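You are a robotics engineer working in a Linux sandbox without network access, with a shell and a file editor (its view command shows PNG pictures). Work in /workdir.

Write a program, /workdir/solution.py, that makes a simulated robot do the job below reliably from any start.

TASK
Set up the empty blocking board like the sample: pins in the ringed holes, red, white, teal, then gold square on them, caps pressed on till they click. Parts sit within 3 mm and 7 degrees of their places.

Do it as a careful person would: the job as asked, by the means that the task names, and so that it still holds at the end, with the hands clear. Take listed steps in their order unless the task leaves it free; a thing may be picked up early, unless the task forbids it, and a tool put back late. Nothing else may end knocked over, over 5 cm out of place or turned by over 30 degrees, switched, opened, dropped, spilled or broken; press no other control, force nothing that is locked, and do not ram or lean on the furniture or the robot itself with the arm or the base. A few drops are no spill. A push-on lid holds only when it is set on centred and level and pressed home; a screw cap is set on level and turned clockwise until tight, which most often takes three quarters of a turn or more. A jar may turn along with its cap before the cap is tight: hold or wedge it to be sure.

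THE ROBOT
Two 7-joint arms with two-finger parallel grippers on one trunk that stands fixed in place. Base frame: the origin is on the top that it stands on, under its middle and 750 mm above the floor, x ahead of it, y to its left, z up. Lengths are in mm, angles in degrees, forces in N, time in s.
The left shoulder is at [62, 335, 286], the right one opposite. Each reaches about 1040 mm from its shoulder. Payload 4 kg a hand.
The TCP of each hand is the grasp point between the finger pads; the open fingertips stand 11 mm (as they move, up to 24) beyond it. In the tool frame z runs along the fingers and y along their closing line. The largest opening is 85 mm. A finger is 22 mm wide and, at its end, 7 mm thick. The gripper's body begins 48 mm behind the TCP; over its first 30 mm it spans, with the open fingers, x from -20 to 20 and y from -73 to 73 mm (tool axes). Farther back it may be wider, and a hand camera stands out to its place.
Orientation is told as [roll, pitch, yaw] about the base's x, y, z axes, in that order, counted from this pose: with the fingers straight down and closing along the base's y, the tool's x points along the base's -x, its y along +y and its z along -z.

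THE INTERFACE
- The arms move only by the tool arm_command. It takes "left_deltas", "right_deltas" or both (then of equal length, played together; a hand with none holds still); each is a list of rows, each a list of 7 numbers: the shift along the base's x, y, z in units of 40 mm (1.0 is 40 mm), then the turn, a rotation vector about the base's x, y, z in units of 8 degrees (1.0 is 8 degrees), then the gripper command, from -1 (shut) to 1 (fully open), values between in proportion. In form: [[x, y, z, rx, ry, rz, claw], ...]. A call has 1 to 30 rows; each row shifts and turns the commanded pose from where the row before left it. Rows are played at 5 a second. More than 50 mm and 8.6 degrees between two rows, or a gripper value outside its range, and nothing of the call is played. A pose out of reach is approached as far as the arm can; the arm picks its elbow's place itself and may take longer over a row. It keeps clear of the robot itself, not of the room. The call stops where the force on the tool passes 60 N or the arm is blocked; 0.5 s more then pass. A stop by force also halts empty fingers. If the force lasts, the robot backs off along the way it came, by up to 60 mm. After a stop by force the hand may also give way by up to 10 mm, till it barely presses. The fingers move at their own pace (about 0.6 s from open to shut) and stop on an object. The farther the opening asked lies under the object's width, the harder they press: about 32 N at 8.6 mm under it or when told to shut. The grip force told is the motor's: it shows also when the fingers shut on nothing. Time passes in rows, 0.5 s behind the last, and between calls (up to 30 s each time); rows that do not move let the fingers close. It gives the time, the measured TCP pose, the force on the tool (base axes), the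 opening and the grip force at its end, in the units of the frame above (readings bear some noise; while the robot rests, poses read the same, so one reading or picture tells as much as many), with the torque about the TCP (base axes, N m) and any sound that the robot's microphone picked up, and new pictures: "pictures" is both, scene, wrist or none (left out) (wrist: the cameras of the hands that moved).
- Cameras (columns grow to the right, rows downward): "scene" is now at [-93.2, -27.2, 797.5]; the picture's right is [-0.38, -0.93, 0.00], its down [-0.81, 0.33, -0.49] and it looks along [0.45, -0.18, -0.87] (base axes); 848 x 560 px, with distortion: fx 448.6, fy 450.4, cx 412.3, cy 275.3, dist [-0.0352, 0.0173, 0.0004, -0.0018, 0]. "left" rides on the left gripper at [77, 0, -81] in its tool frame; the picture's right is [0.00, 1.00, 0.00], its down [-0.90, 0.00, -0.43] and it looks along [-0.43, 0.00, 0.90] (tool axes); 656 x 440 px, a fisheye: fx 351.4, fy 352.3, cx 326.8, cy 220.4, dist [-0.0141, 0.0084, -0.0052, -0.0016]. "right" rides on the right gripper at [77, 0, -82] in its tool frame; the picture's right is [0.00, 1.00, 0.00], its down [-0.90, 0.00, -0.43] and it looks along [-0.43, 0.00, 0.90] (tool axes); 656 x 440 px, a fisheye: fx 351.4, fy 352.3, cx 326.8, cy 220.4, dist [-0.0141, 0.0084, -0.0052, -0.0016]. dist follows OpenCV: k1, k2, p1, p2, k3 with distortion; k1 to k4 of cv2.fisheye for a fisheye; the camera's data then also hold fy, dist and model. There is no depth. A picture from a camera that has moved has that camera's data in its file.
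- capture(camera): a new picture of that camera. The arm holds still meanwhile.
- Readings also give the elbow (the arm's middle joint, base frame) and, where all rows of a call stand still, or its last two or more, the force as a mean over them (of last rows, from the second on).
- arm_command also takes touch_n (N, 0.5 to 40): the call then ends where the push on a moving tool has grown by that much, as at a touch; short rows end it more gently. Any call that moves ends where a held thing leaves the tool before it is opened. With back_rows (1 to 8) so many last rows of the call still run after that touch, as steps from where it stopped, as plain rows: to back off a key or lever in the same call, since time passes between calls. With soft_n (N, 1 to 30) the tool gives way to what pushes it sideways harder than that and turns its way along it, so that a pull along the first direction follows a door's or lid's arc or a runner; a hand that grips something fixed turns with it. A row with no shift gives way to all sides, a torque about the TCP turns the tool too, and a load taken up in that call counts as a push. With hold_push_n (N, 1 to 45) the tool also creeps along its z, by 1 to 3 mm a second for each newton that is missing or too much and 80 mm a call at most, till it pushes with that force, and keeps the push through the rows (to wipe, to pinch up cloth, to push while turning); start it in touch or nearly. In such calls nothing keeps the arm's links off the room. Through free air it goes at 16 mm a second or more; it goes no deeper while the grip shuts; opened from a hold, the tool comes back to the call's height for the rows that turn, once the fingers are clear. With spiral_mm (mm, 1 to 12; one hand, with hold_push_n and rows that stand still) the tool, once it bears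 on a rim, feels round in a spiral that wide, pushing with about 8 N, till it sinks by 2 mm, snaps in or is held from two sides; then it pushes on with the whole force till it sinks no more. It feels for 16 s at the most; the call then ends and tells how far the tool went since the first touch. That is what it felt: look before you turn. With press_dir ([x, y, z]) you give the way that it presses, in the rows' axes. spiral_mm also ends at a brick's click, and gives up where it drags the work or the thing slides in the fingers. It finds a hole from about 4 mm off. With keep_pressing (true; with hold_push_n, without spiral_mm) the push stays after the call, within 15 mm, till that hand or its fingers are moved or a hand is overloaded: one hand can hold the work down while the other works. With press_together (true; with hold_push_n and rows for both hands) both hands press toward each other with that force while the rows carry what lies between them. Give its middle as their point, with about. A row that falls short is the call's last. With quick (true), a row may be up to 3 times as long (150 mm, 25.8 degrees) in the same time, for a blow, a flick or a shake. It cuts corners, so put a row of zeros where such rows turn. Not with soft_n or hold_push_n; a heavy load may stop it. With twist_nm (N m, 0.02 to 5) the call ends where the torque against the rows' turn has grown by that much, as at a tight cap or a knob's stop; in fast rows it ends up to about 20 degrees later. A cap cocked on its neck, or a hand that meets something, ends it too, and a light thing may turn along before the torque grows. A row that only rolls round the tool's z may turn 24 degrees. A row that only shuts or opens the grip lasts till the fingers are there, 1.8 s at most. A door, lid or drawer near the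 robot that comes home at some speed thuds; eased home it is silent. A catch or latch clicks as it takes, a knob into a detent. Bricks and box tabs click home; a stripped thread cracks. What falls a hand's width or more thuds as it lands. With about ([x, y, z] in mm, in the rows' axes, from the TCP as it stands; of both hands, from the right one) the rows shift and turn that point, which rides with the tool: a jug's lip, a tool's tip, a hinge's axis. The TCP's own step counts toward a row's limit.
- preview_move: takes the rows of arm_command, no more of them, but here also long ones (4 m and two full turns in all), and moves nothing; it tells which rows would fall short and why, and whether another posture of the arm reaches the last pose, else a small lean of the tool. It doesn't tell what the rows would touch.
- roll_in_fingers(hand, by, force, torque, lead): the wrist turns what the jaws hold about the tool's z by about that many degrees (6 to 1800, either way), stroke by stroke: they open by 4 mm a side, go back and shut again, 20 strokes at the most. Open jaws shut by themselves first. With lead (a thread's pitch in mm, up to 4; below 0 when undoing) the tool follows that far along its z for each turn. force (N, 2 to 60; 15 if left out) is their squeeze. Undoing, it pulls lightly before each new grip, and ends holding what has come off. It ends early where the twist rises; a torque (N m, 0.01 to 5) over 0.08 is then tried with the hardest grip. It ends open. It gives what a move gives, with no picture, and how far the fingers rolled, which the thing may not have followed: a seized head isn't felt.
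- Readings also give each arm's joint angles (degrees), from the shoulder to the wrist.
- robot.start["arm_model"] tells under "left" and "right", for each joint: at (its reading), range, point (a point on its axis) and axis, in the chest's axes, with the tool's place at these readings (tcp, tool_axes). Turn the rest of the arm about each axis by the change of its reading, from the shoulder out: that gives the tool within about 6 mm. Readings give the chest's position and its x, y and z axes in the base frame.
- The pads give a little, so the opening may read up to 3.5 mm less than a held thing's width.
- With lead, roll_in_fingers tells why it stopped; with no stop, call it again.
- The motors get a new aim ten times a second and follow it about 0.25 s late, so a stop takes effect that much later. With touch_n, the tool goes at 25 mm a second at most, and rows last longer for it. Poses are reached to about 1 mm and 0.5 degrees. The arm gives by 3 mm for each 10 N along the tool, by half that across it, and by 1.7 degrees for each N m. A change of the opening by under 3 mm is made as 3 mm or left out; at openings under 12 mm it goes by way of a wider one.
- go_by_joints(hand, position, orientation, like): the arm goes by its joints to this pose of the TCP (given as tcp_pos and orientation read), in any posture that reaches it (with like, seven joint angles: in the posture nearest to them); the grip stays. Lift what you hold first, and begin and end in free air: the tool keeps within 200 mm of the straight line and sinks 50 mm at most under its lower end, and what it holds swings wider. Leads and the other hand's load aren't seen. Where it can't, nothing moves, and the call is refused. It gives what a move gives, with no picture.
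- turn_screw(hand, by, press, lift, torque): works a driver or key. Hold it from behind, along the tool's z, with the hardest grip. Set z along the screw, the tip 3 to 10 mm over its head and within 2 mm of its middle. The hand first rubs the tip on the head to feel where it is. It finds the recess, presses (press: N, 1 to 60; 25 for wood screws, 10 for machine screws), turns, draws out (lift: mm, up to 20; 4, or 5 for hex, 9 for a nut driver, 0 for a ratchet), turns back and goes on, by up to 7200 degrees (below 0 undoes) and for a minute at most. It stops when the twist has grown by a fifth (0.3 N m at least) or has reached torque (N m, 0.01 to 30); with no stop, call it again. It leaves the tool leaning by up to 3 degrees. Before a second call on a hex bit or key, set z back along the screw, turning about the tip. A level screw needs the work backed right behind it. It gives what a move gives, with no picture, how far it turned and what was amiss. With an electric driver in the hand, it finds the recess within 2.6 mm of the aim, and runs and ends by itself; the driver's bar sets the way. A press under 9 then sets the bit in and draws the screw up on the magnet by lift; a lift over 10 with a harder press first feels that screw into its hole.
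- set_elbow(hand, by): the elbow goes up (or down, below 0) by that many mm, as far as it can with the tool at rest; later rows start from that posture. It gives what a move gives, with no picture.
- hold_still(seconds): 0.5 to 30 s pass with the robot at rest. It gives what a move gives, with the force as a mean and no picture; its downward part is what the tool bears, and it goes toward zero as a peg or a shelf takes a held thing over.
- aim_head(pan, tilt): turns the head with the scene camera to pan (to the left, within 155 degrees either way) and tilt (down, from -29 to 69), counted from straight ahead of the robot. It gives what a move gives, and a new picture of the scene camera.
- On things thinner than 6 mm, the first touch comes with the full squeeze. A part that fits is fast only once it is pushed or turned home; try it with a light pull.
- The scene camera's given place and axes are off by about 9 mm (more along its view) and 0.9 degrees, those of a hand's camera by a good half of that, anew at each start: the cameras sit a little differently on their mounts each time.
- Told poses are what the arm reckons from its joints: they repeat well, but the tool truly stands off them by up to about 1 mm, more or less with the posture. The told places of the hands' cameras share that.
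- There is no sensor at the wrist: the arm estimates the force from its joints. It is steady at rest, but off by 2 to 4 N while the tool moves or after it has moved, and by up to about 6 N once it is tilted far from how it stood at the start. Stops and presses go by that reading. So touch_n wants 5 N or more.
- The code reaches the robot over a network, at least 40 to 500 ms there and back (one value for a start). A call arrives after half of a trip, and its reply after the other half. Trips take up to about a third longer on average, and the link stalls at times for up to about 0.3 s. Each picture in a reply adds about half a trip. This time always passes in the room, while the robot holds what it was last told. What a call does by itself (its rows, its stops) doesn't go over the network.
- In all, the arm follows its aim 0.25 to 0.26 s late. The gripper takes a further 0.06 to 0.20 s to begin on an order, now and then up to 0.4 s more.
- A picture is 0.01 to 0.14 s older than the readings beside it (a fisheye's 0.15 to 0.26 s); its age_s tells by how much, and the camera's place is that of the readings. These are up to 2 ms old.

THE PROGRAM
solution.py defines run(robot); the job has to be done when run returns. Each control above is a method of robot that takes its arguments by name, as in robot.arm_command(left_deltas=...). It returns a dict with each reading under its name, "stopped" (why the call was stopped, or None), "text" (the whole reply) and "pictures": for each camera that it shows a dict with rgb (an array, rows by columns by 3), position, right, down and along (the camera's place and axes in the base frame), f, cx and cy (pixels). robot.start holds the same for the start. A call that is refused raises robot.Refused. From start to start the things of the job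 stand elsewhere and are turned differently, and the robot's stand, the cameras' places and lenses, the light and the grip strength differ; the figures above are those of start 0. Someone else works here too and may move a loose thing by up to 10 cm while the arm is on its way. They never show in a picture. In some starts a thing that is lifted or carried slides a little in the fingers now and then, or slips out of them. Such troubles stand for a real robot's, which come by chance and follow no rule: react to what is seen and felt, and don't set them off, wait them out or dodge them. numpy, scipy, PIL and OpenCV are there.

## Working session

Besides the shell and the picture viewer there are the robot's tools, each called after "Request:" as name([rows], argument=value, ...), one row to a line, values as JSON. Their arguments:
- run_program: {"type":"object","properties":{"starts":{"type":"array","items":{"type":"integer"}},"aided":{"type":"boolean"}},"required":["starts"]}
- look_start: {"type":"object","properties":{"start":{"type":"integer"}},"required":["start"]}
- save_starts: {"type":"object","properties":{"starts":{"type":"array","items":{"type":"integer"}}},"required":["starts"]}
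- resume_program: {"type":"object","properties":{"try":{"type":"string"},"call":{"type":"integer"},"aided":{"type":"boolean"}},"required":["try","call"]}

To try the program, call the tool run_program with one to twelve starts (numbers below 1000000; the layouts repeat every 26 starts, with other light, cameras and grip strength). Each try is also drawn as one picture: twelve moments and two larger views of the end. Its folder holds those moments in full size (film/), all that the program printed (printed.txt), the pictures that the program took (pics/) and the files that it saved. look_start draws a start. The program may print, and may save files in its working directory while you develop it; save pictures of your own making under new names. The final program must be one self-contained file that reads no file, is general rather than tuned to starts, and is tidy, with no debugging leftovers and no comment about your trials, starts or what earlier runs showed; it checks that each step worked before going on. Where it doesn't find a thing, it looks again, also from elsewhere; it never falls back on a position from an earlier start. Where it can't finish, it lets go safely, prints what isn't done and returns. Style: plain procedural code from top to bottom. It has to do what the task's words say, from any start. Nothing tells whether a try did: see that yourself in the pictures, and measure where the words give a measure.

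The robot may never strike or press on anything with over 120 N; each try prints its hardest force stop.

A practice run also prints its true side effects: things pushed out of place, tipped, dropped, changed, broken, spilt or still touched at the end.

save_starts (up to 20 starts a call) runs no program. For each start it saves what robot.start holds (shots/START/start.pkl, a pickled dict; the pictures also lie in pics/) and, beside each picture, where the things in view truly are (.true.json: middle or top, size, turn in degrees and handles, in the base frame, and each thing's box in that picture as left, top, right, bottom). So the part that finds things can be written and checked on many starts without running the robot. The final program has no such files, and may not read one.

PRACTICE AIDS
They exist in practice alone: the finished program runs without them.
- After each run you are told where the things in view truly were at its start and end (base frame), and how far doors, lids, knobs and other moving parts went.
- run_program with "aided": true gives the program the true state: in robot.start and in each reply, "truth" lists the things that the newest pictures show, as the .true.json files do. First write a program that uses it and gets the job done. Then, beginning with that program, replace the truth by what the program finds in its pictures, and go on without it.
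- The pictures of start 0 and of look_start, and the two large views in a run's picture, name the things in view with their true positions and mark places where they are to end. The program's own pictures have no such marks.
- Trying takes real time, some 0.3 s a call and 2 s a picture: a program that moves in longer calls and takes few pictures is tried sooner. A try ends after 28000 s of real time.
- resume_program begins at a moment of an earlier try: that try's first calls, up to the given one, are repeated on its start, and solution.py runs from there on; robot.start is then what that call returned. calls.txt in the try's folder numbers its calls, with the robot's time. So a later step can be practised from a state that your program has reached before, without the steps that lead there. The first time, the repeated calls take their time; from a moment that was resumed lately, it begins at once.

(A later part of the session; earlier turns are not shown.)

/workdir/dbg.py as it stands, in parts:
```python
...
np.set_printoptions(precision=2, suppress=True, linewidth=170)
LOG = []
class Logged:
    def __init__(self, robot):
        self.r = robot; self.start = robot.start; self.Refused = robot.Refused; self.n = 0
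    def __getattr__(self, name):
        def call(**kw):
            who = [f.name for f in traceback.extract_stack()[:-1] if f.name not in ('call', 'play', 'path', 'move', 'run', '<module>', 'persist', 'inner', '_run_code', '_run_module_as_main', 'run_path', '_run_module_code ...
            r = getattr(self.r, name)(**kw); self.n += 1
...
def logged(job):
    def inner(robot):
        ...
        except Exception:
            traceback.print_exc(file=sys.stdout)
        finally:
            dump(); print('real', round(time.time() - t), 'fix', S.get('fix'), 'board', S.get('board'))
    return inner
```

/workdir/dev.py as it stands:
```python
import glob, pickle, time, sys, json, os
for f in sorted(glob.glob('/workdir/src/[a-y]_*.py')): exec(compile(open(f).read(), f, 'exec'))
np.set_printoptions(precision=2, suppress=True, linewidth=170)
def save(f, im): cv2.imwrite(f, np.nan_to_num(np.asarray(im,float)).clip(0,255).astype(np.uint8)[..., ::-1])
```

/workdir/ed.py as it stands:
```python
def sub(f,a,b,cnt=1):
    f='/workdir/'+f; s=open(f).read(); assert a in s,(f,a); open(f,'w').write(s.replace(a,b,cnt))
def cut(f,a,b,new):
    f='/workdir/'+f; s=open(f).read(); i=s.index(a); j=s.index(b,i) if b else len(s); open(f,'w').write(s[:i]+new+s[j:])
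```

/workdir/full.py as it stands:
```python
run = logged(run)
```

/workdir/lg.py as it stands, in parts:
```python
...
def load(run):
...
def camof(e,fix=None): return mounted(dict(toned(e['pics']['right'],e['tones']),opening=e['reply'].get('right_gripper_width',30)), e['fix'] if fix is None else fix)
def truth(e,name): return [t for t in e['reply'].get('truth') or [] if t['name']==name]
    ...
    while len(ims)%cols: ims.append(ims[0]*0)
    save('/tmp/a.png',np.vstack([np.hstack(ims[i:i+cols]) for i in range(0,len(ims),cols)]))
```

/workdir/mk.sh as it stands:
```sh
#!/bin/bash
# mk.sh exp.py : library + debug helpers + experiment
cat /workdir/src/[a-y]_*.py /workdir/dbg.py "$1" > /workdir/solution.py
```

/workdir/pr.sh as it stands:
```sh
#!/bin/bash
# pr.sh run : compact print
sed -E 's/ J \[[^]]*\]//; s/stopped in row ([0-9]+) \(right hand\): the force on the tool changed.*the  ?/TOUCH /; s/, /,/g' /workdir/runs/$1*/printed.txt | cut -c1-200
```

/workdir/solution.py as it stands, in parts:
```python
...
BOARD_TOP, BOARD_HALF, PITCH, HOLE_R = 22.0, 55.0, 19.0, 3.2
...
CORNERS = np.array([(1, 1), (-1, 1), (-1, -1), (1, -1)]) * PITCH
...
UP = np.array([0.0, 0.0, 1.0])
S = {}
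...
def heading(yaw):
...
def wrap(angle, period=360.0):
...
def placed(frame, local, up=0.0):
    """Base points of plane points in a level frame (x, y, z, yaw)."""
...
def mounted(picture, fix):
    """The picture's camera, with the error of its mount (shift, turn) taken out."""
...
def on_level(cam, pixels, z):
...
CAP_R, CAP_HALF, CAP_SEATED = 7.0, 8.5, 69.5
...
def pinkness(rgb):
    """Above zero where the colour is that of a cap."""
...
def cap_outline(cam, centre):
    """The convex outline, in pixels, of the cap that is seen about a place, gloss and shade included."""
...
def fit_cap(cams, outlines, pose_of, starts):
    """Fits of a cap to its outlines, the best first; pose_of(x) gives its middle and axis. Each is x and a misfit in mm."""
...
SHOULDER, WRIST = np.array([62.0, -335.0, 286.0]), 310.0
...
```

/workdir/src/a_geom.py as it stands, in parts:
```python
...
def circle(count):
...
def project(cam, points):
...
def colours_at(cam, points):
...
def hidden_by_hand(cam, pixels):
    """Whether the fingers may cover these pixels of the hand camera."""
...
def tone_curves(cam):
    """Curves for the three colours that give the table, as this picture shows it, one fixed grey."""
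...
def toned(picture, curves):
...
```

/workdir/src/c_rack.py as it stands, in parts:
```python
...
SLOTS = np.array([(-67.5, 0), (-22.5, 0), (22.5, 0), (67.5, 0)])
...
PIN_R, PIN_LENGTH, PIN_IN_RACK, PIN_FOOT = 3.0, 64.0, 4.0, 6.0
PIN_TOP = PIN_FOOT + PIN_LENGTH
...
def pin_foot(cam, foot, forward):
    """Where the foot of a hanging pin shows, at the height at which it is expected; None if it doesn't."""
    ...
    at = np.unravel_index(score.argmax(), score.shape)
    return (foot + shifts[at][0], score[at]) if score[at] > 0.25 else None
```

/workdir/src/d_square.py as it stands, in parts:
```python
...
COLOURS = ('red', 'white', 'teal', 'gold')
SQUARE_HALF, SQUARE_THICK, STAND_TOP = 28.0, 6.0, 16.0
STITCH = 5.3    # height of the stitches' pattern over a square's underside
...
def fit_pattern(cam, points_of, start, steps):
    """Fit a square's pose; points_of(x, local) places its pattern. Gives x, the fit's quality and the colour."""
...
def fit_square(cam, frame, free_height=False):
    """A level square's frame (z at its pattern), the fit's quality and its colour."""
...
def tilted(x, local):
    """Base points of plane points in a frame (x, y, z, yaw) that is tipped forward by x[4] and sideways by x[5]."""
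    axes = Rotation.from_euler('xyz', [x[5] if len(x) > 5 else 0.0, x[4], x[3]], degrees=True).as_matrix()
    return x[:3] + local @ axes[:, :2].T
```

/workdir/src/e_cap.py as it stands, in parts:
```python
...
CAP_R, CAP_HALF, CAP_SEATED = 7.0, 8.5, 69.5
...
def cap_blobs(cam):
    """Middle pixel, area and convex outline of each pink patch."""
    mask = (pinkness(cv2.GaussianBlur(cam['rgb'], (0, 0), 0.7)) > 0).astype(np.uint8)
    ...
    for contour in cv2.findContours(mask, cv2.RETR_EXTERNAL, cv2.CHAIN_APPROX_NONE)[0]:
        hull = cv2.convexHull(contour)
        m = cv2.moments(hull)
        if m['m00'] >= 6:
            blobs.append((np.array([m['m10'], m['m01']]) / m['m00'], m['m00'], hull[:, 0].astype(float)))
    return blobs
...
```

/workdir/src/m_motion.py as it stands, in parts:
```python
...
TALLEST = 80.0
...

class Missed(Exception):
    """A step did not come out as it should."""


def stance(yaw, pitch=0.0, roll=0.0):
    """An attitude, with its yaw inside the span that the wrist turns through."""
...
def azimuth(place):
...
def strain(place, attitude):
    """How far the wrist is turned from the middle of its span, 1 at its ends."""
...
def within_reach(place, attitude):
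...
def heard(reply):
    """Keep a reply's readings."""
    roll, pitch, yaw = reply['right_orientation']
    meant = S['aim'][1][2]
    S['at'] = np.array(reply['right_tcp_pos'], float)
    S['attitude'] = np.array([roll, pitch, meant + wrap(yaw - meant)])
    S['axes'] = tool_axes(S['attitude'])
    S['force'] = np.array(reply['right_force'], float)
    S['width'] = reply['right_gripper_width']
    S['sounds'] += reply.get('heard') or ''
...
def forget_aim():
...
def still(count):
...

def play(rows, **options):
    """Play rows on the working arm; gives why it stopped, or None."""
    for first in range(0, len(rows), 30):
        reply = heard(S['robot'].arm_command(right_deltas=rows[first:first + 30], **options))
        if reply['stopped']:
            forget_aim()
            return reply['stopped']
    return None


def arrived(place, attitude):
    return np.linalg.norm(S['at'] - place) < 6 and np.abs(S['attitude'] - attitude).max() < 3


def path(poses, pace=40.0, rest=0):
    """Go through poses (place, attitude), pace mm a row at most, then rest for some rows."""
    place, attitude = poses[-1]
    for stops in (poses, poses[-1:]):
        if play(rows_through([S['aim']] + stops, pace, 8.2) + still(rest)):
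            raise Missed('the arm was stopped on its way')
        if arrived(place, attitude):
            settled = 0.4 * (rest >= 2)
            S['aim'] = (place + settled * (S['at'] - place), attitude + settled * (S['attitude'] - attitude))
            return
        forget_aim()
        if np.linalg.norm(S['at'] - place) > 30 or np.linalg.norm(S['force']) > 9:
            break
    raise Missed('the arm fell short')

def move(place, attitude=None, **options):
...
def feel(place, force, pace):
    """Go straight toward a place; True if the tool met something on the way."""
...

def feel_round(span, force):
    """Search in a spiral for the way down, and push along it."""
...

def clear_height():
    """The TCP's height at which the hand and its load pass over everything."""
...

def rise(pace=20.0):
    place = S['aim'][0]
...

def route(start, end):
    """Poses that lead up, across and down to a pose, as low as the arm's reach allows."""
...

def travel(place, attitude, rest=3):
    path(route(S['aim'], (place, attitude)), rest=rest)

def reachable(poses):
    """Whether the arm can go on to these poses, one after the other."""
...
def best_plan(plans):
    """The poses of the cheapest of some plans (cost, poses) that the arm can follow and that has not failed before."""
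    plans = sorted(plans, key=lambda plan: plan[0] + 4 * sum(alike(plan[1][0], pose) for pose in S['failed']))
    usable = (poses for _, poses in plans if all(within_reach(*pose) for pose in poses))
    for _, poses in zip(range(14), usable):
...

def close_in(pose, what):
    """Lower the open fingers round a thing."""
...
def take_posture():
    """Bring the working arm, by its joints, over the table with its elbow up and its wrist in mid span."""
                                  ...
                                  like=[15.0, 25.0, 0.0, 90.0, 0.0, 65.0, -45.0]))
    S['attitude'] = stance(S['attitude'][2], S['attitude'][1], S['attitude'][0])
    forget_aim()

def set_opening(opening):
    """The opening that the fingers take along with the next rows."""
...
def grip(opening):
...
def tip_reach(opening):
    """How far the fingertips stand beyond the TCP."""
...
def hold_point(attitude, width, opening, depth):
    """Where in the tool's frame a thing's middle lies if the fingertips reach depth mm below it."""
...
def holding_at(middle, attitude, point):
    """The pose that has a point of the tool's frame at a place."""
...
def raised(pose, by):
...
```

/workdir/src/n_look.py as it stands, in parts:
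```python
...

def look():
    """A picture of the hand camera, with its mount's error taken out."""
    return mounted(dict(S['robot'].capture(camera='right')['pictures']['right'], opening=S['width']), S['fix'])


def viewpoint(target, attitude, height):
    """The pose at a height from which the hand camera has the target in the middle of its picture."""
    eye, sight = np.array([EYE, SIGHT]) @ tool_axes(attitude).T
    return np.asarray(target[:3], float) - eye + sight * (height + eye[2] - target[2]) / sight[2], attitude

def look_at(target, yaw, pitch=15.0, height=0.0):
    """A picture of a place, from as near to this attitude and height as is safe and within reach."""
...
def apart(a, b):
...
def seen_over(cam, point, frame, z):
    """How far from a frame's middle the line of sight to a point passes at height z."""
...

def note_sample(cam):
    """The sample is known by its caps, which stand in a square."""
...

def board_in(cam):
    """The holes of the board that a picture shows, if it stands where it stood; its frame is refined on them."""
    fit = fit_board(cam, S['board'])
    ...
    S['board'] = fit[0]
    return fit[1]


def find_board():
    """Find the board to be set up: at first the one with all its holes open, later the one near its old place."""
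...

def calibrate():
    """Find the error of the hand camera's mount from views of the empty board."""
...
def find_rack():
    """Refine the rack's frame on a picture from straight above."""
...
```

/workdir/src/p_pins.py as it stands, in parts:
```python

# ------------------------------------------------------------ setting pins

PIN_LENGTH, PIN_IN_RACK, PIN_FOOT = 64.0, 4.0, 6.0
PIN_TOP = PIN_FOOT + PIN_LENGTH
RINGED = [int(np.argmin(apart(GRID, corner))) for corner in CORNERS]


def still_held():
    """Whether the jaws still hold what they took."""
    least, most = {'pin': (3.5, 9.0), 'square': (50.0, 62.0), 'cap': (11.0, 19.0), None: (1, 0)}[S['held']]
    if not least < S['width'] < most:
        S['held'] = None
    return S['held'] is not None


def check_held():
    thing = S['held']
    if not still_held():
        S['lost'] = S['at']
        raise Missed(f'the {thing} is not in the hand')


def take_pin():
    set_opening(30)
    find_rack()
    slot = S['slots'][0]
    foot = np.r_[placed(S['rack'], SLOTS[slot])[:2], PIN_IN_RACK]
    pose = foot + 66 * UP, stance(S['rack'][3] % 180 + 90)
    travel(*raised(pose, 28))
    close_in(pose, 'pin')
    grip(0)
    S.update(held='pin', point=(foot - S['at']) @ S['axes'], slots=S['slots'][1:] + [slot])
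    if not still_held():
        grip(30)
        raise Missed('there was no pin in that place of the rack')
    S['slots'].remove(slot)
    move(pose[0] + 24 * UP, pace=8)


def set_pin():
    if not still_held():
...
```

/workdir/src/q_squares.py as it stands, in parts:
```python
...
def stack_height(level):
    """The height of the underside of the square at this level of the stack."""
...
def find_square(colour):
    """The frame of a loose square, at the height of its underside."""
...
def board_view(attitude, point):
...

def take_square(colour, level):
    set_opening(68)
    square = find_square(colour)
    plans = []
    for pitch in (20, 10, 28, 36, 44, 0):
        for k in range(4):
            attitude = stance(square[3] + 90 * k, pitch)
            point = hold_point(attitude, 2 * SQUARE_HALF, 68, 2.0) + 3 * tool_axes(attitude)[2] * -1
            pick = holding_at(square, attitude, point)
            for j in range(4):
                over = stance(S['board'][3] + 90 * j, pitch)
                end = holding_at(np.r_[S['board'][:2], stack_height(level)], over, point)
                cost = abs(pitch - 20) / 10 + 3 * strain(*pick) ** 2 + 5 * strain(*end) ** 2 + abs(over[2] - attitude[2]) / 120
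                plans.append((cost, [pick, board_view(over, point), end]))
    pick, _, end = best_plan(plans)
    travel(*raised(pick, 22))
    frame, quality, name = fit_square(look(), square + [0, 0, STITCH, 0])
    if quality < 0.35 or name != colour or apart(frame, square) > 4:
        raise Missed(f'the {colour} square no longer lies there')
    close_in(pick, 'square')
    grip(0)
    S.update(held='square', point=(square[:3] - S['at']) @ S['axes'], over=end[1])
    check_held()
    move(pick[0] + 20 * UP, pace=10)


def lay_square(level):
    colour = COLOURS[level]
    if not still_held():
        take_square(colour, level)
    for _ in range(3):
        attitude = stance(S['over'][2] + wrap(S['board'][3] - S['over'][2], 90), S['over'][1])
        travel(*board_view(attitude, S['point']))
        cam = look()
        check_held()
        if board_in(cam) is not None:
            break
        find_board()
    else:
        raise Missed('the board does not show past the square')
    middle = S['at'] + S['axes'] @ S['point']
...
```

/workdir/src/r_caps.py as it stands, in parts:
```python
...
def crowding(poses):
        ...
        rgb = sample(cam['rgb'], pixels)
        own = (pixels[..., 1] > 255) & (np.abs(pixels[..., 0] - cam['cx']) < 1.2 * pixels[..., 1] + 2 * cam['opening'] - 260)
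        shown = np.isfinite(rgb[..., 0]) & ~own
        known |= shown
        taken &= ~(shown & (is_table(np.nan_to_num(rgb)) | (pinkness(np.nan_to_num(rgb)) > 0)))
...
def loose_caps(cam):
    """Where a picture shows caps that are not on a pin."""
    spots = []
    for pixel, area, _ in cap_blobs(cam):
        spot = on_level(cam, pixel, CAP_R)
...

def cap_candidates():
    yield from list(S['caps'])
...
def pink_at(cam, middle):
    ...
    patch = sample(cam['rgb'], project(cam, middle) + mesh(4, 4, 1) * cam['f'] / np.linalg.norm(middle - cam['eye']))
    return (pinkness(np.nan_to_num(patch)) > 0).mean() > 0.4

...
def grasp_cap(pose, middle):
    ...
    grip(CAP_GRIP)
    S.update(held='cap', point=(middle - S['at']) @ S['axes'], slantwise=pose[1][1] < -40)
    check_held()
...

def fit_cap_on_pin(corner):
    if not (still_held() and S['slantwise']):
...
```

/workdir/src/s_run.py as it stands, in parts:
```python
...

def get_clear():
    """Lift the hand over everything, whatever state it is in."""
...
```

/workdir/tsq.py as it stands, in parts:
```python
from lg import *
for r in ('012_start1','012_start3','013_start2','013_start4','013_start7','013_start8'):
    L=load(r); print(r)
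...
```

```bash
cd /workdir && ./pr.sh 013_start7 | grep -v preview | awk '/^  #14[3-9]/,/#191/' | cut -c1-150; python3 - <<'E'
from lg import *
L=load('013_start7')
for n,e in L.items():
    if 'pics' in e and n>146: print(n,e['who'][-2],[(t['centre'],t['yaw'],t['tilt']) for t in truth(e,'pin cap')])
E
```

```text
  #143 lay_square/feel t 256.6 [394.4,-224.0,63.7] [0.2,20.0,-107.1] F [-0.2,0.0,2.5] w 56.1 26.0 TOUCH  
  #144 lay_square/grip t 257.8 [394.3,-223.9,63.7] [0.2,20.0,-107.1] F [0.2,0.5,1.3] w 66.0 0.0   
  #145 lay_square/rise t 259.1 [394.3,-223.4,115.1] [0.2,20.0,-107.0] F [1.1,-0.7,-0.5] w 66.0 0.0   
  #147 lookouts/look_at/travel t 264.8 [436.9,-183.8,279.9] [-0.1,20.1,119.9] F [-1.7,-0.3,0.5] w 23.5 0.1   
  #148 capture lookouts/look_at/look
  #150 find_cap/look_at/travel t 268.1 [500.6,-59.7,114.4] [0.1,28.0,138.0] F [-3.3,-0.1,1.2] w 23.5 0.1   
  #151 capture find_cap/look_at/look
  #153 find_cap/look_at/travel t 271.2 [540.0,-94.6,114.8] [-0.1,0.0,138.1] F [-0.3,-0.9,0.1] w 23.5 0.1   
  #154 capture find_cap/look_at/look
cap [529.71 -85.45   7.87] [529.71 -86.31 295.98   0.65] [0.3,0.62,1.41,1.42,1.49,1.57]
  #156 lay_on_rack/grasp_cap/travel t 278.0 [530.0,-85.1,45.7] [-0.2,0.2,-64.1] F [0.3,-0.2,1.5] w 23.5 0.1   
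  #157 capture lay_on_rack/grasp_cap/look
  #158 grasp_cap/close_in/feel t 280.0 [529.7,-84.9,25.4] [-0.2,0.2,-64.1] F [-0.6,-1.0,0.7] w 23.5 0.1   
  #159 lay_on_rack/grasp_cap/grip t 281.2 [529.7,-85.0,25.5] [-0.2,0.2,-64.1] F [-0.4,-1.0,0.8] w 12.9 7.3   
  #160 take_cap/lay_on_rack/grasp_cap t 282.4 [529.4,-85.0,41.5] [-0.2,0.2,-64.1] F [-0.4,-1.2,0.8] w 12.9 7.2   
  #161 lay_on_rack/put_on_rack/travel t 285.0 [513.4,0.8,115.8] [-0.1,0.0,-73.4] F [-0.2,-1.3,0.4] w 12.9 7.3   
  #162 capture lay_on_rack/put_on_rack/look
rack score 0.9290135502815247 [-2.5   0.    0.   -0.66]
  #163 take_cap/lay_on_rack/put_on_rack t 287.3 [513.8,1.1,54.0] [-0.1,0.0,-73.4] F [0.1,0.3,0.8] w 12.9 7.9   
  #164 lay_on_rack/put_on_rack/feel t 288.9 [513.8,1.0,44.2] [0.0,0.0,-73.4] F [-0.2,0.3,3.8] w 12.9 6.8   
  #165 lay_on_rack/put_on_rack/grip t 290.1 [514.1,0.9,43.9] [0.0,0.0,-73.4] F [0.1,0.0,3.8] w 23.1 0.0   
  #166 take_cap/lay_on_rack/put_on_rack t 291.2 [513.2,1.0,65.5] [0.0,0.0,-73.4] F [0.0,-0.6,-0.3] w 23.1 0.2   
  #167 fit_cap_on_pin/take_cap t 297.4 [504.4,25.7,62.0] [0.0,14.7,106.6] F [-1.3,-1.6,0.6] w 23.1 0.1   
  #168 capture fit_cap_on_pin/take_cap/look
cap [513.05  -0.54  27.  ] [514.21   0.68 285.68  -0.45] [0.26,0.26,0.57,0.57,1.42,1.54]
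  #169 take_cap/grasp_cap/travel t 301.7 [516.2,-8.2,65.6] [0.1,-44.9,105.9] F [3.5,0.0,1.6] w 23.1 0.1   
  #170 capture take_cap/grasp_cap/look
Trying again: the cap no longer lies there.
  #171 get_clear/rise t 303.5 [515.8,-8.3,115.3] [0.0,-44.9,105.9] F [3.3,0.6,1.2] w 23.1 0.2   
  #173 find_cap/look_at/travel t 307.4 [481.2,20.4,115.2] [-0.2,28.0,146.3] F [-2.0,-0.2,-0.3] w 23.1 0.1   
  #174 capture find_cap/look_at/look
  #176 find_cap/look_at/travel t 310.3 [518.4,-2.0,115.2] [0.1,0.0,146.6] F [-1.3,-0.7,0.2] w 23.1 0.0   
  #177 capture find_cap/look_at/look
cap [514.66   0.91  28.75] [514.5    0.56 286.3   -0.37] [0.34,0.34,0.72,1.38,1.39,1.43]
  #179 lay_on_rack/grasp_cap/travel t 316.6 [514.4,1.6,66.9] [0.0,-0.1,-73.9] F [-0.6,-1.4,0.7] w 23.1 0.1   
  #180 capture lay_on_rack/grasp_cap/look
  #181 grasp_cap/close_in/feel t 318.6 [514.4,1.9,45.0] [-0.1,-0.1,-73.9] F [-0.3,-0.6,1.9] w 23.1 0.0   
  #182 lay_on_rack/grasp_cap/grip t 319.7 [514.4,1.9,45.2] [0.0,-0.1,-73.9] F [-0.1,-0.6,2.0] w 12.9 5.6   
  #183 take_cap/lay_on_rack/grasp_cap t 320.9 [514.2,2.0,61.5] [0.0,-0.1,-73.9] F [-0.6,0.6,-0.7] w 12.9 5.6   
  #184 lay_on_rack/put_on_rack/travel t 323.3 [513.0,1.3,114.9] [0.2,0.1,-58.4] F [-1.0,-0.8,1.4] w 12.9 5.9   
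  #185 capture lay_on_rack/put_on_rack/look
rack score 0.9589628577232361 [-2.5   0.    0.   -0.66]
  #186 take_cap/lay_on_rack/put_on_rack t 325.7 [512.6,0.7,53.8] [-0.1,0.1,-58.4] F [-0.6,-0.8,0.4] w 12.9 6.0   
  #187 lay_on_rack/put_on_rack/feel t 327.2 [513.0,0.7,45.1] [0.0,0.0,-58.4] F [-0.5,0.0,3.8] w 12.9 5.3   
  #188 lay_on_rack/put_on_rack/grip t 328.4 [512.5,1.0,43.8] [0.0,0.0,-58.4] F [0.5,0.7,2.6] w 23.1 0.1   
  #189 take_cap/lay_on_rack/put_on_rack t 329.6 [512.8,0.8,65.4] [0.1,0.0,-58.4] F [-0.7,0.4,0.1] w 23.5 0.1   
  #190 fit_cap_on_pin/take_cap t 335.9 [505.5,27.0,62.1] [-0.1,14.9,106.7] F [-1.4,-0.5,0.4] w 23.5 0.0   
  #191 fit_cap_on_pin/take_cap t 340.1 [504.4,27.0,61.5] [-0.1,14.8,4.6] F [1.2,-0.5,0.6] w 23.5 0.2   
148 look_at [([479.0, -151.0, 7.0], 82.0, 90), ([615.0, -161.0, 7.0], 171.0, 90), ([657.0, -84.0, 7.0], -119.0, 90), ([529.0, -86.0, 7.0], -62.0, 90)]
151 look_at [([479.0, -151.0, 7.0], 82.0, 90), ([615.0, -161.0, 7.0], 171.0, 90), ([657.0, -84.0, 7.0], -119.0, 90), ([529.0, -86.0, 7.0], -62.0, 90)]
154 look_at [([479.0, -151.0, 7.0], 82.0, 90), ([615.0, -161.0, 7.0], 171.0, 90), ([657.0, -84.0, 7.0], -119.0, 90), ([529.0, -86.0, 7.0], -62.0, 90)]
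157 grasp_cap [([479.0, -151.0, 7.0], 82.0, 90), ([615.0, -161.0, 7.0], 171.0, 90), ([657.0, -84.0, 7.0], -119.0, 90), ([529.0, -86.0, 7.0], -62.0, 90)]
162 put_on_rack [([479.0, -151.0, 7.0], 82.0, 90), ([615.0, -161.0, 7.0], 171.0, 90), ([657.0, -84.0, 7.0], -119.0, 90), ([514.0, 0.0, 98.0], -158.0, 92)]
168 take_cap [([479.0, -151.0, 7.0], 82.0, 90), ([615.0, -161.0, 7.0], 171.0, 90), ([657.0, -84.0, 7.0], -119.0, 90), ([514.0, 1.0, 27.0], -163.0, 90)]
170 grasp_cap [([479.0, -151.0, 7.0], 82.0, 90), ([615.0, -161.0, 7.0], 171.0, 90), ([657.0, -84.0, 7.0], -119.0, 90), ([514.0, 1.0, 27.0], -163.0, 90)]
174 look_at [([479.0, -151.0, 7.0], 82.0, 90), ([615.0, -161.0, 7.0], 171.0, 90), ([657.0, -84.0, 7.0], -119.0, 90), ([514.0, 1.0, 27.0], -163.0, 90)]
177 look_at [([479.0, -151.0, 7.0], 82.0, 90), ([615.0, -161.0, 7.0], 171.0, 90), ([657.0, -84.0, 7.0], -119.0, 90), ([514.0, 1.0, 27.0], -163.0, 90)]
180 grasp_cap [([479.0, -151.0, 7.0], 82.0, 90), ([615.0, -161.0, 7.0], 171.0, 90), ([657.0, -84.0, 7.0], -119.0, 90), ([514.0, 1.0, 27.0], -163.0, 90)]
185 put_on_rack [([479.0, -151.0, 7.0], 82.0, 90), ([615.0, -161.0, 7.0], 171.0, 90), ([657.0, -84.0, 7.0], -119.0, 90), ([514.0, 1.0, 97.0], -148.0, 90)]
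220 look_at [([479.0, -151.0, 7.0], 82.0, 90), ([615.0, -161.0, 7.0], 171.0, 90), ([657.0, -84.0, 7.0], -119.0, 90), ([514.0, 0.0, 27.0], -149.0, 90)]
223 look_at [([479.0, -151.0, 7.0], 82.0, 90), ([615.0, -161.0, 7.0], 171.0, 90), ([657.0, -84.0, 7.0], -119.0, 90), ([514.0, 0.0, 27.0], -149.0, 90)]
250 look_at [([479.0, -151.0, 7.0], 82.0, 90), ([615.0, -161.0, 7.0], 171.0, 90), ([657.0, -84.0, 7.0], -119.0, 90), ([514.0, 0.0, 27.0], -149.0, 90)]
253 look_at [([479.0, -151.0, 7.0], 82.0, 90), ([615.0, -161.0, 7.0], 171.0, 90), ([657.0, -84.0, 7.0], -119.0, 90), ([514.0, 0.0, 27.0], -149.0, 90)]
281 look_at [([479.0, -151.0, 7.0], 82.0, 90), ([615.0, -161.0, 7.0], 171.0, 90), ([657.0, -84.0, 7.0], -119.0, 90), ([514.0, 0.0, 27.0], -149.0, 90)]
284 look_at [([479.0, -151.0, 7.0], 82.0, 90), ([615.0, -161.0, 7.0], 171.0, 90), ([657.0, -84.0, 7.0], -119.0, 90), ([514.0, 0.0, 27.0], -149.0, 90)]
```

```bash
cd /workdir && python3 - <<'E'
from lg import *
ims=[]
for r,ns in (('013_start7',(157,168,170)),('012_start3',(298,301,))):
    L=load(r)
    for n in ns:
        while 'pics' not in L[n]: n-=1
        cam=camof(L[n]); im=cam['rgb'].copy()
        if n==170:
            p=project(cam,np.array([514.21,0.68,27])); cv2.circle(im,tuple(p.astype(int).tolist()),3,(0,255,0),1); print(colours_at(cam,np.array([514.21,0.68,27])))
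        im=cv2.resize(im[60:400,160:500],None,fx=0.9,fy=0.9); cv2.putText(im,str(n),(4,14),0,0.5,(255,255,0),1); ims.append(im)
save('/tmp/a.png',np.hstack(ims))
E
```

```text
[141.2   74.39  75.31]
```

View /tmp/a.png

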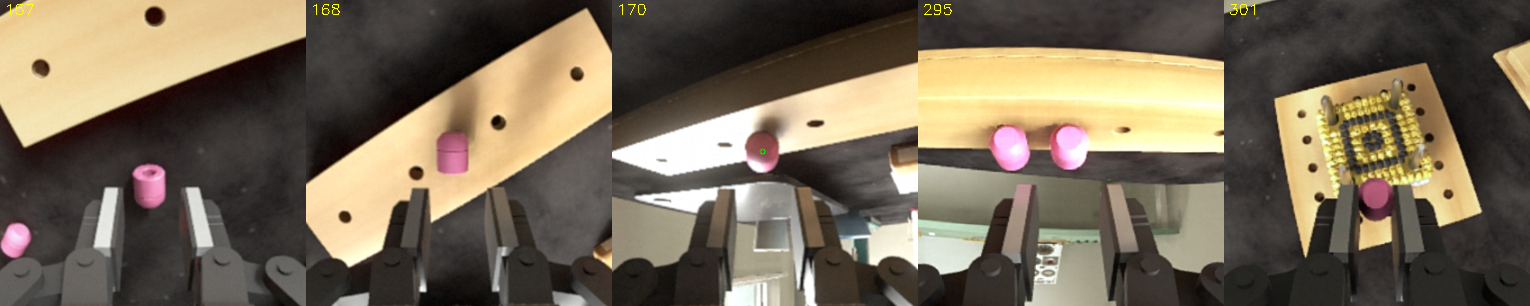

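```bash
cd /workdir && python3 - <<'E'
from ed import *
M='src/m_motion.py'
sub(M,'''def stance(''','''class Stuck(Missed):
    """The arm can't get there from its present posture."""


def stance(''')
sub(M,"    meant = S['aim'][1][2]\n","    before = S['attitude'][2]\n")
sub(M,"meant + wrap(yaw - meant)])","before + wrap(yaw - before)])")
sub(M,"    S['width'] = reply","    S['joints'] = reply['right_joint angles']\n    S['width'] = reply")
cut(M,"def play(","def arrived(",'''def play(rows, **options):
    """Play rows on the working arm, under half a turn in each call; gives why it stopped, or None."""
    for first in range(0, len(rows), 21):
        reply = heard(S['robot'].arm_command(right_deltas=rows[first:first + 21], **options))
        if reply['stopped']:
            forget_aim()
            if S['held']:
                check_held()
            return reply['stopped']
    return None


def still_held():
    """Whether the jaws still hold what they took."""
    if S['held'] and not HELD_WIDTHS[S['held']][0] < S['width'] < HELD_WIDTHS[S['held']][1]:
        S.update(held=None, lost=S['at'])
    return S['held'] is not None


def check_held():
    thing = S['held']
    if not still_held():
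        raise Missed(f'the {thing} is not in the hand')


''')
sub(M,"\n\n\nclass Missed","\nHELD_WIDTHS = {'pin': (3.5, 9.0), 'square': (50.0, 62.0), 'cap': (11.0, 19.0)}\n\n\nclass Missed")
sub(M,"raise Missed('the arm fell short')","raise Stuck('the arm fell short')")
cut(M,"def feel_round(","def clear_height(",'''def thread(mouth, attitude, sink, step):
    """Lower the held thing until its point is sink mm under a mouth, lifting it and trying beside that after a miss."""
    for offset in np.vstack([np.zeros((2, 2)), step * circle(6), 2 * step * circle(12)]):
        place, _ = holding_at(mouth + np.r_[offset, 0], attitude, S['point'])
        move(place + 4 * UP, attitude, pace=20, rest=3)
        met = feel(place - sink * UP, 6, 2.0)
        print('thread', offset, met, S['at'][2] - place[2])
        if not met or S['at'][2] < place[2] - 0.7 * sink:
            return
        if S['at'][2] > place[2] + 3:
            break
        move(np.r_[S['aim'][0][:2], place[2] + 4], pace=10)
    raise Missed(f"the {S['held']} did not go into its place")


''')
sub(M,'''def travel(place, attitude, rest=3):
''','''def lift_elbow():
    if abs(S['joints'][2]) > 30:
        heard(S['robot'].set_elbow(hand='right', by=250))


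def travel(place, attitude, rest=3):
    lift_elbow()
''')
cut(M,"    usable = (poses","def close_in(",'''    usable = [poses for _, poses in plans if all(within_reach(*pose) for pose in poses)][:14]
    lift_elbow()
    for poses in usable:
        if reachable(poses):
            return poses
    raise Stuck('no way was found to reach the place')


''')
sub(M,'''    S['attitude'] = stance(S['attitude'][2], S['attitude'][1], S['attitude'][0])
''','''    S['attitude'] = stance(*S['attitude'][::-1])
''')
N='src/n_look.py'
cut(N,"def look():","def viewpoint(",'''def look():
    """A picture of the hand camera, with its colour cast and its mount's error taken out."""
    picture = dict(S['robot'].capture(camera='right')['pictures']['right'], opening=S['width'])
    if S['tones'] is None:
        S['tones'] = tone_curves(mounted(picture, S['fix']))
    return mounted(toned(picture, S['tones']), S['fix'])


''')
sub(N,"def calibrate():",'''def view_board(pose_of):
    """A picture that shows the board where it is known to be, from the pose that pose_of() gives for that place."""
    for _ in range(3):
        travel(*pose_of())
        cam = look()
        if S['held']:
            check_held()
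        if board_in(cam):
            return cam
        find_board()
    raise Missed('the board does not show past the hand')


def calibrate():''')
sub(N,'''    """The holes of the board that a picture shows, if it stands where it stood; its frame is refined on them."""''','''    """Whether a picture shows the board where it stood; its frame is refined on that."""''')
cut(N,"def board_in(","def find_board(",open('/workdir/'+N).read().split("def board_in(")[1].split("def find_board(")[0].join(["def board_in(",""]).replace("return None","return False").replace("return fit[1]","return True"))
sub('src/c_rack.py',"return (foot + shifts[at][0], score[at]) if","return foot + shifts[at][0] if")

open('src/p_pins.py','w').write('''

# ------------------------------------------------------------ setting pins

def take_pin():
    set_opening(30)
    find_rack()
    slot = S['slots'].pop(0)
    S['slots'].append(slot)
    foot = np.r_[placed(S['rack'], SLOTS[slot])[:2], PIN_IN_RACK]
    pose = foot + 66 * UP, stance(S['rack'][3] % 180 + 90)
    travel(*raised(pose, 28))
    close_in(pose, 'pin')
    grip(0)
    S.update(held='pin', point=(foot - S['at']) @ S['axes'] * [1, 0, 1], over=pose[1])
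    if not still_held():
        grip(30)
        raise Missed('there was no pin in that place of the rack')
    S['slots'].remove(slot)
    move(pose[0] + 24 * UP, pace=8)


def set_pin():
    if not still_held():
        take_pin()
    attitude = S['over']
    forward = heading(attitude[2])
    cam = view_board(lambda: holding_at(np.r_[(S['board'][:3] - 58 * forward)[:2], PIN_TOP + 12], attitude, S['point']))
    foot = pin_foot(cam, S['at'] + S['axes'] @ S['point'], forward)
    print('in hand', None if foot is None else (foot - S['at']) @ S['axes'] - S['point'])
    if foot is not None:
        S['point'] = (foot - S['at']) @ S['axes']
    corner = max(S['open'], key=lambda k: placed(S['board'], CORNERS[k]) @ forward)
    mouth = placed(S['board'], CORNERS[corner])
    move(*holding_at(np.r_[mouth[:2], PIN_TOP + 12], attitude, S['point']))
    thread(mouth, attitude, 8, 1.3)
    if not feel(S['aim'][0] - 14 * UP, 6, 2.5):
        raise Missed('the pin met no bottom')
    check_held()
    grip(20)
    S['held'] = None
    S['open'].remove(corner)
    rise()
''')

Q='src/q_squares.py'
cut(Q,"def take_square(",None,'''def take_square(colour, level):
    set_opening(68)
    square = find_square(colour)
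    depth = 3.0 if square[2] == STAND_TOP else -1.0
    plans = []
    for pitch in (20, 10, 28, 36, 44, 0):
        for k in range(4):
            attitude = stance(square[3] + 90 * k, pitch)
            point = hold_point(attitude, 2 * SQUARE_HALF, 68, depth)
            pick = holding_at(square, attitude, point)
            for j in range(4):
                over = stance(S['board'][3] + 90 * j, pitch)
                end = holding_at(np.r_[S['board'][:2], stack_height(level)], over, point)
                cost = abs(pitch - 20) / 10 + 3 * strain(*pick) ** 2 + 5 * strain(*end) ** 2 + abs(over[2] - attitude[2]) / 120
                plans.append((cost, [pick, board_view(over, point), end]))
    pick, _, end = best_plan(plans)
    travel(*raised(pick, 22))
    frame, quality, name = fit_square(look(), square + [0, 0, STITCH, 0])
    if quality < 0.35 or name != colour or apart(frame, square) > 4:
        raise Missed(f'the {colour} square no longer lies there')
    close_in(pick, 'square')
    grip(0)
    S.update(held='square', point=(square[:3] - S['at']) @ S['axes'] * [1, 0, 1], over=end[1])
    check_held()
    move(pick[0] + 20 * UP, pace=10)


def square_with_board():
    """The attitude in which the held square lies square with the board."""
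    return stance(S['over'][2] + wrap(S['board'][3] - S['over'][2], 90), S['over'][1])


def stacked(cam, level):
    """Whether a picture shows the right square on the pins, down at its level."""
    meant = np.r_[S['board'][:2], stack_height(level) + STITCH, S['board'][3]]
    frame, quality, name = fit_square(cam, meant, True)
    print('stack', frame - meant, quality, name)
    return quality > 0.35 and name == COLOURS[level] and apart(frame, meant) < 3.5 and abs(frame[2] - meant[2]) < 6


def lay_square(level):
    colour = COLOURS[level]
    if not still_held():
        take_square(colour, level)
    cam = view_board(lambda: board_view(square_with_board(), S['point']))
    attitude = square_with_board()
    meant = np.r_[S['at'] + S['axes'] @ S['point'] + STITCH * UP, S['attitude'][2], 0.0]
    seen, quality, _ = fit_pattern(cam, tilted, meant, np.array([0.3, 0.3, 0.6, 0.8, 2.0]))
    print('in hand', seen - meant, quality)
    if quality > 0.4:
        S['point'] = (seen[:3] - STITCH * UP - S['at']) @ S['axes']
        askew = seen[3] - meant[3]
        attitude = attitude - [0, 0, askew * np.clip(abs(askew) - 1.5, 0, 1)]
    tops = np.r_[S['board'][:2], PIN_TOP]
    move(*holding_at(tops + 16 * UP, attitude, S['point']))
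    thread(tops, attitude, 12, 1.8)
    feel(holding_at(np.r_[tops[:2], stack_height(level) + 1], attitude, S['point'])[0], 6, 4)
    check_held()
    grip(66)
    S['held'] = None
    rise()
    play(still(2))
    if not stacked(look(), level):
        raise Missed(f'the {colour} square does not lie on the pins')
''')
sub('src/d_square.py',''' that is tipped forward by x[4] and sideways by x[5]."""
    axes = Rotation.from_euler('xyz', [x[5] if len(x) > 5 else 0.0, x[4], x[3]], degrees=True).as_matrix()''',''' that is tipped forward by x[4]."""
    axes = Rotation.from_euler('yz', [x[4], x[3]], degrees=True).as_matrix()''')

R='src/r_caps.py'
sub(R,'''        own = (pixels[..., 1] > 255) & (np.abs(pixels[..., 0] - cam['cx']) < 1.2 * pixels[..., 1] + 2 * cam['opening'] - 260)
        shown = np.isfinite(rgb[..., 0]) & ~own
''','''        shown = np.isfinite(rgb[..., 0]) & ~hidden_by_hand(cam, pixels)
''')
sub(R,"    return (pinkness(np.nan_to_num(patch)) > 0).mean() > 0.4","    r, g, b = np.moveaxis(np.nan_to_num(patch), -1, 0)\n    return ((r > 1.2 * g + 8) & (b > 0.85 * g) | (np.minimum(r, b) > g + 4) & (g > 140)).mean() > 0.4")
sub(R,"point=(middle - S['at']) @ S['axes'], slantwise","point=(middle - S['at']) @ S['axes'] * [1, 0, 1], slantwise")
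cut(R,"def fit_cap_on_pin(",None,'''def cap_attitude():
    return stance(azimuth(S['board']) + 100, 45)


def mount_cap():
    """Set a cap on the bare pin that is farthest ahead of the hand."""
    if not (still_held() and S['slantwise']):
        take_cap()
    attitude = cap_attitude()
    forward = heading(attitude[2])
    cam = view_board(lambda: holding_at(np.r_[(S['board'][:3] - 62 * forward)[:2], TALLEST + 24], attitude, S['point']))
    middle = S['at'] + S['axes'] @ S['point']
    outline = cap_outline(cam, middle)
    if outline is not None:
        x, misfit = fit_cap([cam], [outline], lambda x: (np.r_[x[:2], middle[2]], UP), [middle[:2]])[0]
        print('in hand', (np.r_[x[:2], middle[2]] - middle) @ np.array([forward, np.cross(UP, forward)]).T, x[2:], misfit)
        if misfit < 0.6:
            S['point'] = (np.r_[x[:2], middle[2]] - S['at']) @ S['axes']
    corner = max(S['bare'], key=lambda k: pin_tops()[k] @ forward)
    mouth = pin_tops()[corner] + CAP_HALF * UP
    move(*holding_at(mouth + 22 * UP, attitude, S['point']))
    S['sounds'] = ''
    thread(mouth, attitude, 5, 1.3)
    feel(S['aim'][0] - 7 * UP, 5, 1.5)
    print('left', (S['at'] + S['axes'] @ S['point'])[2] - CAP_SEATED, S['sounds'])
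    check_held()
    grip(CAP_OPEN)
    S['held'] = None
    S['bare'].remove(corner)
    S['clicked'][corner] = 'snap' in S['sounds']
    rise()
    return corner


def press_cap(corner):
    """Press a cap home with the shut fingertips."""
    set_opening(0)
    top = np.r_[pin_tops()[corner][:2], CAP_SEATED + CAP_HALF + tip_reach(0)]
    travel(top + 10 * UP, stance(cap_attitude()[2]), rest=1)
    for force in (10, 20, 32):
        S['sounds'] = ''
        touched = feel(top - (4 + 0.4 * force) * UP, force, 1.2)
        S['clicked'][corner] |= 'snap' in S['sounds']
        print('press', force, touched, S['at'][2] - top[2], S['sounds'])
        if S['clicked'][corner] or not touched:
            break
    rise()
    if not S['clicked'][corner]:
        raise Missed('a cap did not click')
''')
T='src/s_run.py'
cut(T,"def get_clear(",None,'''def get_clear(miss):
    """Lift the hand over everything, whatever state it is in, and unwind an arm that is stuck."""
    stuck = isinstance(miss, Stuck)
    for _ in range(3):
        try:
            rise(60 * stuck)
            break
        except Missed:
            stuck = True
            forget_aim()
    if stuck:
        take_posture()


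def persist(step, *details):
    """Do a step, and again after each miss."""
    for left in range(5, -1, -1):
        try:
            return step(*details)
        except Missed as miss:
            if not left:
                raise
            print(f'Trying again: {miss}.')
            get_clear(miss)


def run(robot):
    S.update(robot=robot, fix=np.zeros(6), tones=None, claw=1.0, attitude=np.zeros(3), sounds='', held=None, lost=None,
             board=None, rack=None, sample=None, views=[], overviews=[], slots=[0, 1, 2, 3], open=[0, 1, 2, 3], squares={},
             caps=[], failed=[], bare=[0, 1, 2, 3], clicked=[False] * 4)
    scene = robot.start['pictures']['scene']
    note_sample(mounted(toned(scene, tone_curves(mounted(scene, S['fix']))), S['fix']))
    park_other_arm(robot)
    take_posture()
    persist(calibrate)
    for _ in range(4):
        persist(set_pin)
    for level in range(4):
        persist(lay_square, level)
    for _ in range(4):
        persist(press_cap, persist(mount_cap))
    look_at(S['board'], S['aim'][1][2], 20.0, 160.0)
    print('Done.')
''')
cut(M,"def rise(","def route(",'''def rise(more=0.0):
    place = S['aim'][0]
    if place[2] < clear_height() + more - 1:
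        move([place[0], place[1], clear_height() + more], pace=20)


''')
# debug wrapper: everything goes to trace.txt, only retries are printed
sub('dbg.py',"LOG = []\n","""LOG = []
TRACE = open('trace.txt', 'w')
import builtins
def print(*a, **k):
    builtins.print(*a, file=TRACE, flush=True)
    if str(a[0]).startswith(('Trying', 'Done', 'Not done', 'real', 'Traceback')): builtins.print(*a)
""")
sub('dbg.py',"traceback.print_exc(file=sys.stdout)","print(traceback.format_exc()[-700:].join(['Traceback ', '']))")
sub('dbg.py',"print('real', round(time.time() - t), 'fix', S.get('fix'), 'board', S.get('board'))","print('real', round(time.time() - t))")
E
sed -i 's#/printed.txt#/trace.txt#' pr.sh; ./mk.sh full.py; python3 -m pyflakes solution.py 2>/dev/null | head; python3 - <<'E'
from dev import *
for s in range(26):
    st=pickle.load(open(f'shots/{s}/start.pkl','rb')); scene=st['pictures']['scene']
    S['sample']=None; note_sample(mounted(toned(scene, tone_curves(mounted(scene, np.zeros(6)))), np.zeros(6)))
    print(s, None if S['sample'] is None else S['sample'][:2].round(), end='; ')
E
sed -n '/^def board_in/,/^def find_board/p' src/n_look.py
```

```text
0 [-247. -373.]; 1 [ 171. -211.]; 2 [ 152. -237.]; 3 [-217. -326.]; 4 [ 114. -184.]; 5 [ 119. -168.]; 6 [-312. -457.]; 7 [ 181. -212.]; 8 [ 106. -184.]; 9 [ 103. -152.]; 10 [ 122. -188.]; 11 [  92. -140.]; 12 [-199. -281.]; 13 [ 128. -175.]; 14 [ 143. -203.]; 15 [ 121. -203.]; 16 [ 134. -178.]; 17 [  85. -174.]; 18 [ 105. -200.]; 19 [ 144. -174.]; 20 [  81. -144.]; 21 [ 107. -122.]; 22 [-178. -370.]; 23 [  94. -137.]; 24 [ 119. -164.]; 25 [  98. -126.]; def board_in(cam):
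    """Whether a picture shows the board where it stood; its frame is refined on that."""
    fit = fit_board(cam, S['board'])
    if fit is None or len(fit[1]) < 6 or apart(fit[0], S['board']) > 3 or abs(fit[0][3] - S['board'][3]) > 2.5:
        return False
    for way in np.round(circle(4)):
        beyond = np.r_[placed(fit[0], way * PITCH), fit[0][3]]
        if len(hole_centres(cam, beyond, np.nonzero(GRID @ way > PITCH)[0])[0]) >= 2:
            return False
    S['board'] = fit[0]
    return True


def find_board():
```

```bash
cd /workdir && python3 - <<'E'
from ed import *
cut('src/n_look.py',"def note_sample(","def board_in(",'''def cap_spots(cam, z):
    """Where at height z a picture shows pink patches of a cap's size."""
    spots = [(on_level(cam, pixel, z), area) for pixel, area in cap_blobs(cam)]
    return [spot for spot, area in spots
            if spot[0] > 0 and 60 < area * (np.linalg.norm(spot - cam['eye']) / cam['f']) ** 2 < 650]


def note_sample(cam):
    """The sample is known by its caps, which stand in a square."""
    tops = np.reshape(cap_spots(cam, CAP_SEATED), (-1, 3))
    for row in apart(tops[:, None], tops[None]):
        sides = tops[np.abs(row - 2 * PITCH) < 5]
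        if S['sample'] is None and len(sides) == 2 and abs(apart(*sides) - 2.83 * PITCH) < 7:
            S['sample'] = sides.mean(0)


''')
sub('src/e_cap.py',"Middle pixel, area and convex outline of each pink patch.","Middle pixel and area of each pink patch.")
sub('src/e_cap.py',"""        hull = cv2.convexHull(contour)
        m = cv2.moments(hull)""","        m = cv2.moments(cv2.convexHull(contour))")
sub('src/e_cap.py',", m['m00'], hull[:, 0].astype(float)))",", m['m00']))")
cut('src/r_caps.py',"    spots = []\n    for pixel, area, _","def cap_candidates",'''    return [spot for spot in cap_spots(cam, CAP_R)
            if 150 < apart(spot, SHOULDER) < 830 and seen_over(cam, spot, S['sample'], CAP_SEATED) > 48
            and seen_over(cam, spot, pin_tops(), CAP_SEATED).min() > 10]


''')
E
python3 - <<'E'
from dev import *
for s in range(26):
    st=pickle.load(open(f'shots/{s}/start.pkl','rb')); scene=st['pictures']['scene']
    S['sample']=None; note_sample(mounted(toned(scene, tone_curves(mounted(scene, np.zeros(6)))), np.zeros(6)))
    print(s, None if S['sample'] is None else S['sample'][:2].round(), end='; ')
E
./mk.sh full.py; python3 -c "import ast;ast.parse(open('solution.py').read())"; python3 -m pyflakes solution.py
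```

```text
0 [  97. -178.]; 1 None; 2 [ 152. -237.]; 3 [  82. -164.]; 4 [ 114. -184.]; 5 [ 119. -168.]; 6 [ 139. -206.]; 7 [ 181. -212.]; 8 [ 106. -184.]; 9 [ 103. -152.]; 10 [ 122. -188.]; 11 [  92. -140.]; 12 [ 134. -179.]; 13 [ 128. -175.]; 14 [ 143. -203.]; 15 [ 121. -203.]; 16 [ 134. -178.]; 17 None; 18 [ 105. -200.]; 19 [ 144. -174.]; 20 [  81. -144.]; 21 [ 107. -122.]; 22 [ 106. -127.]; 23 None; 24 [ 119. -164.]; 25 [  98. -126.]; python3.13: No module named pyflakes
```

```bash
cd /workdir && sed -i 's/spot\[0\] > 0 and 60 < area/spot[0] > 0 and 40 < area/' src/n_look.py && ./mk.sh full.py
```

```text
(no output)
```

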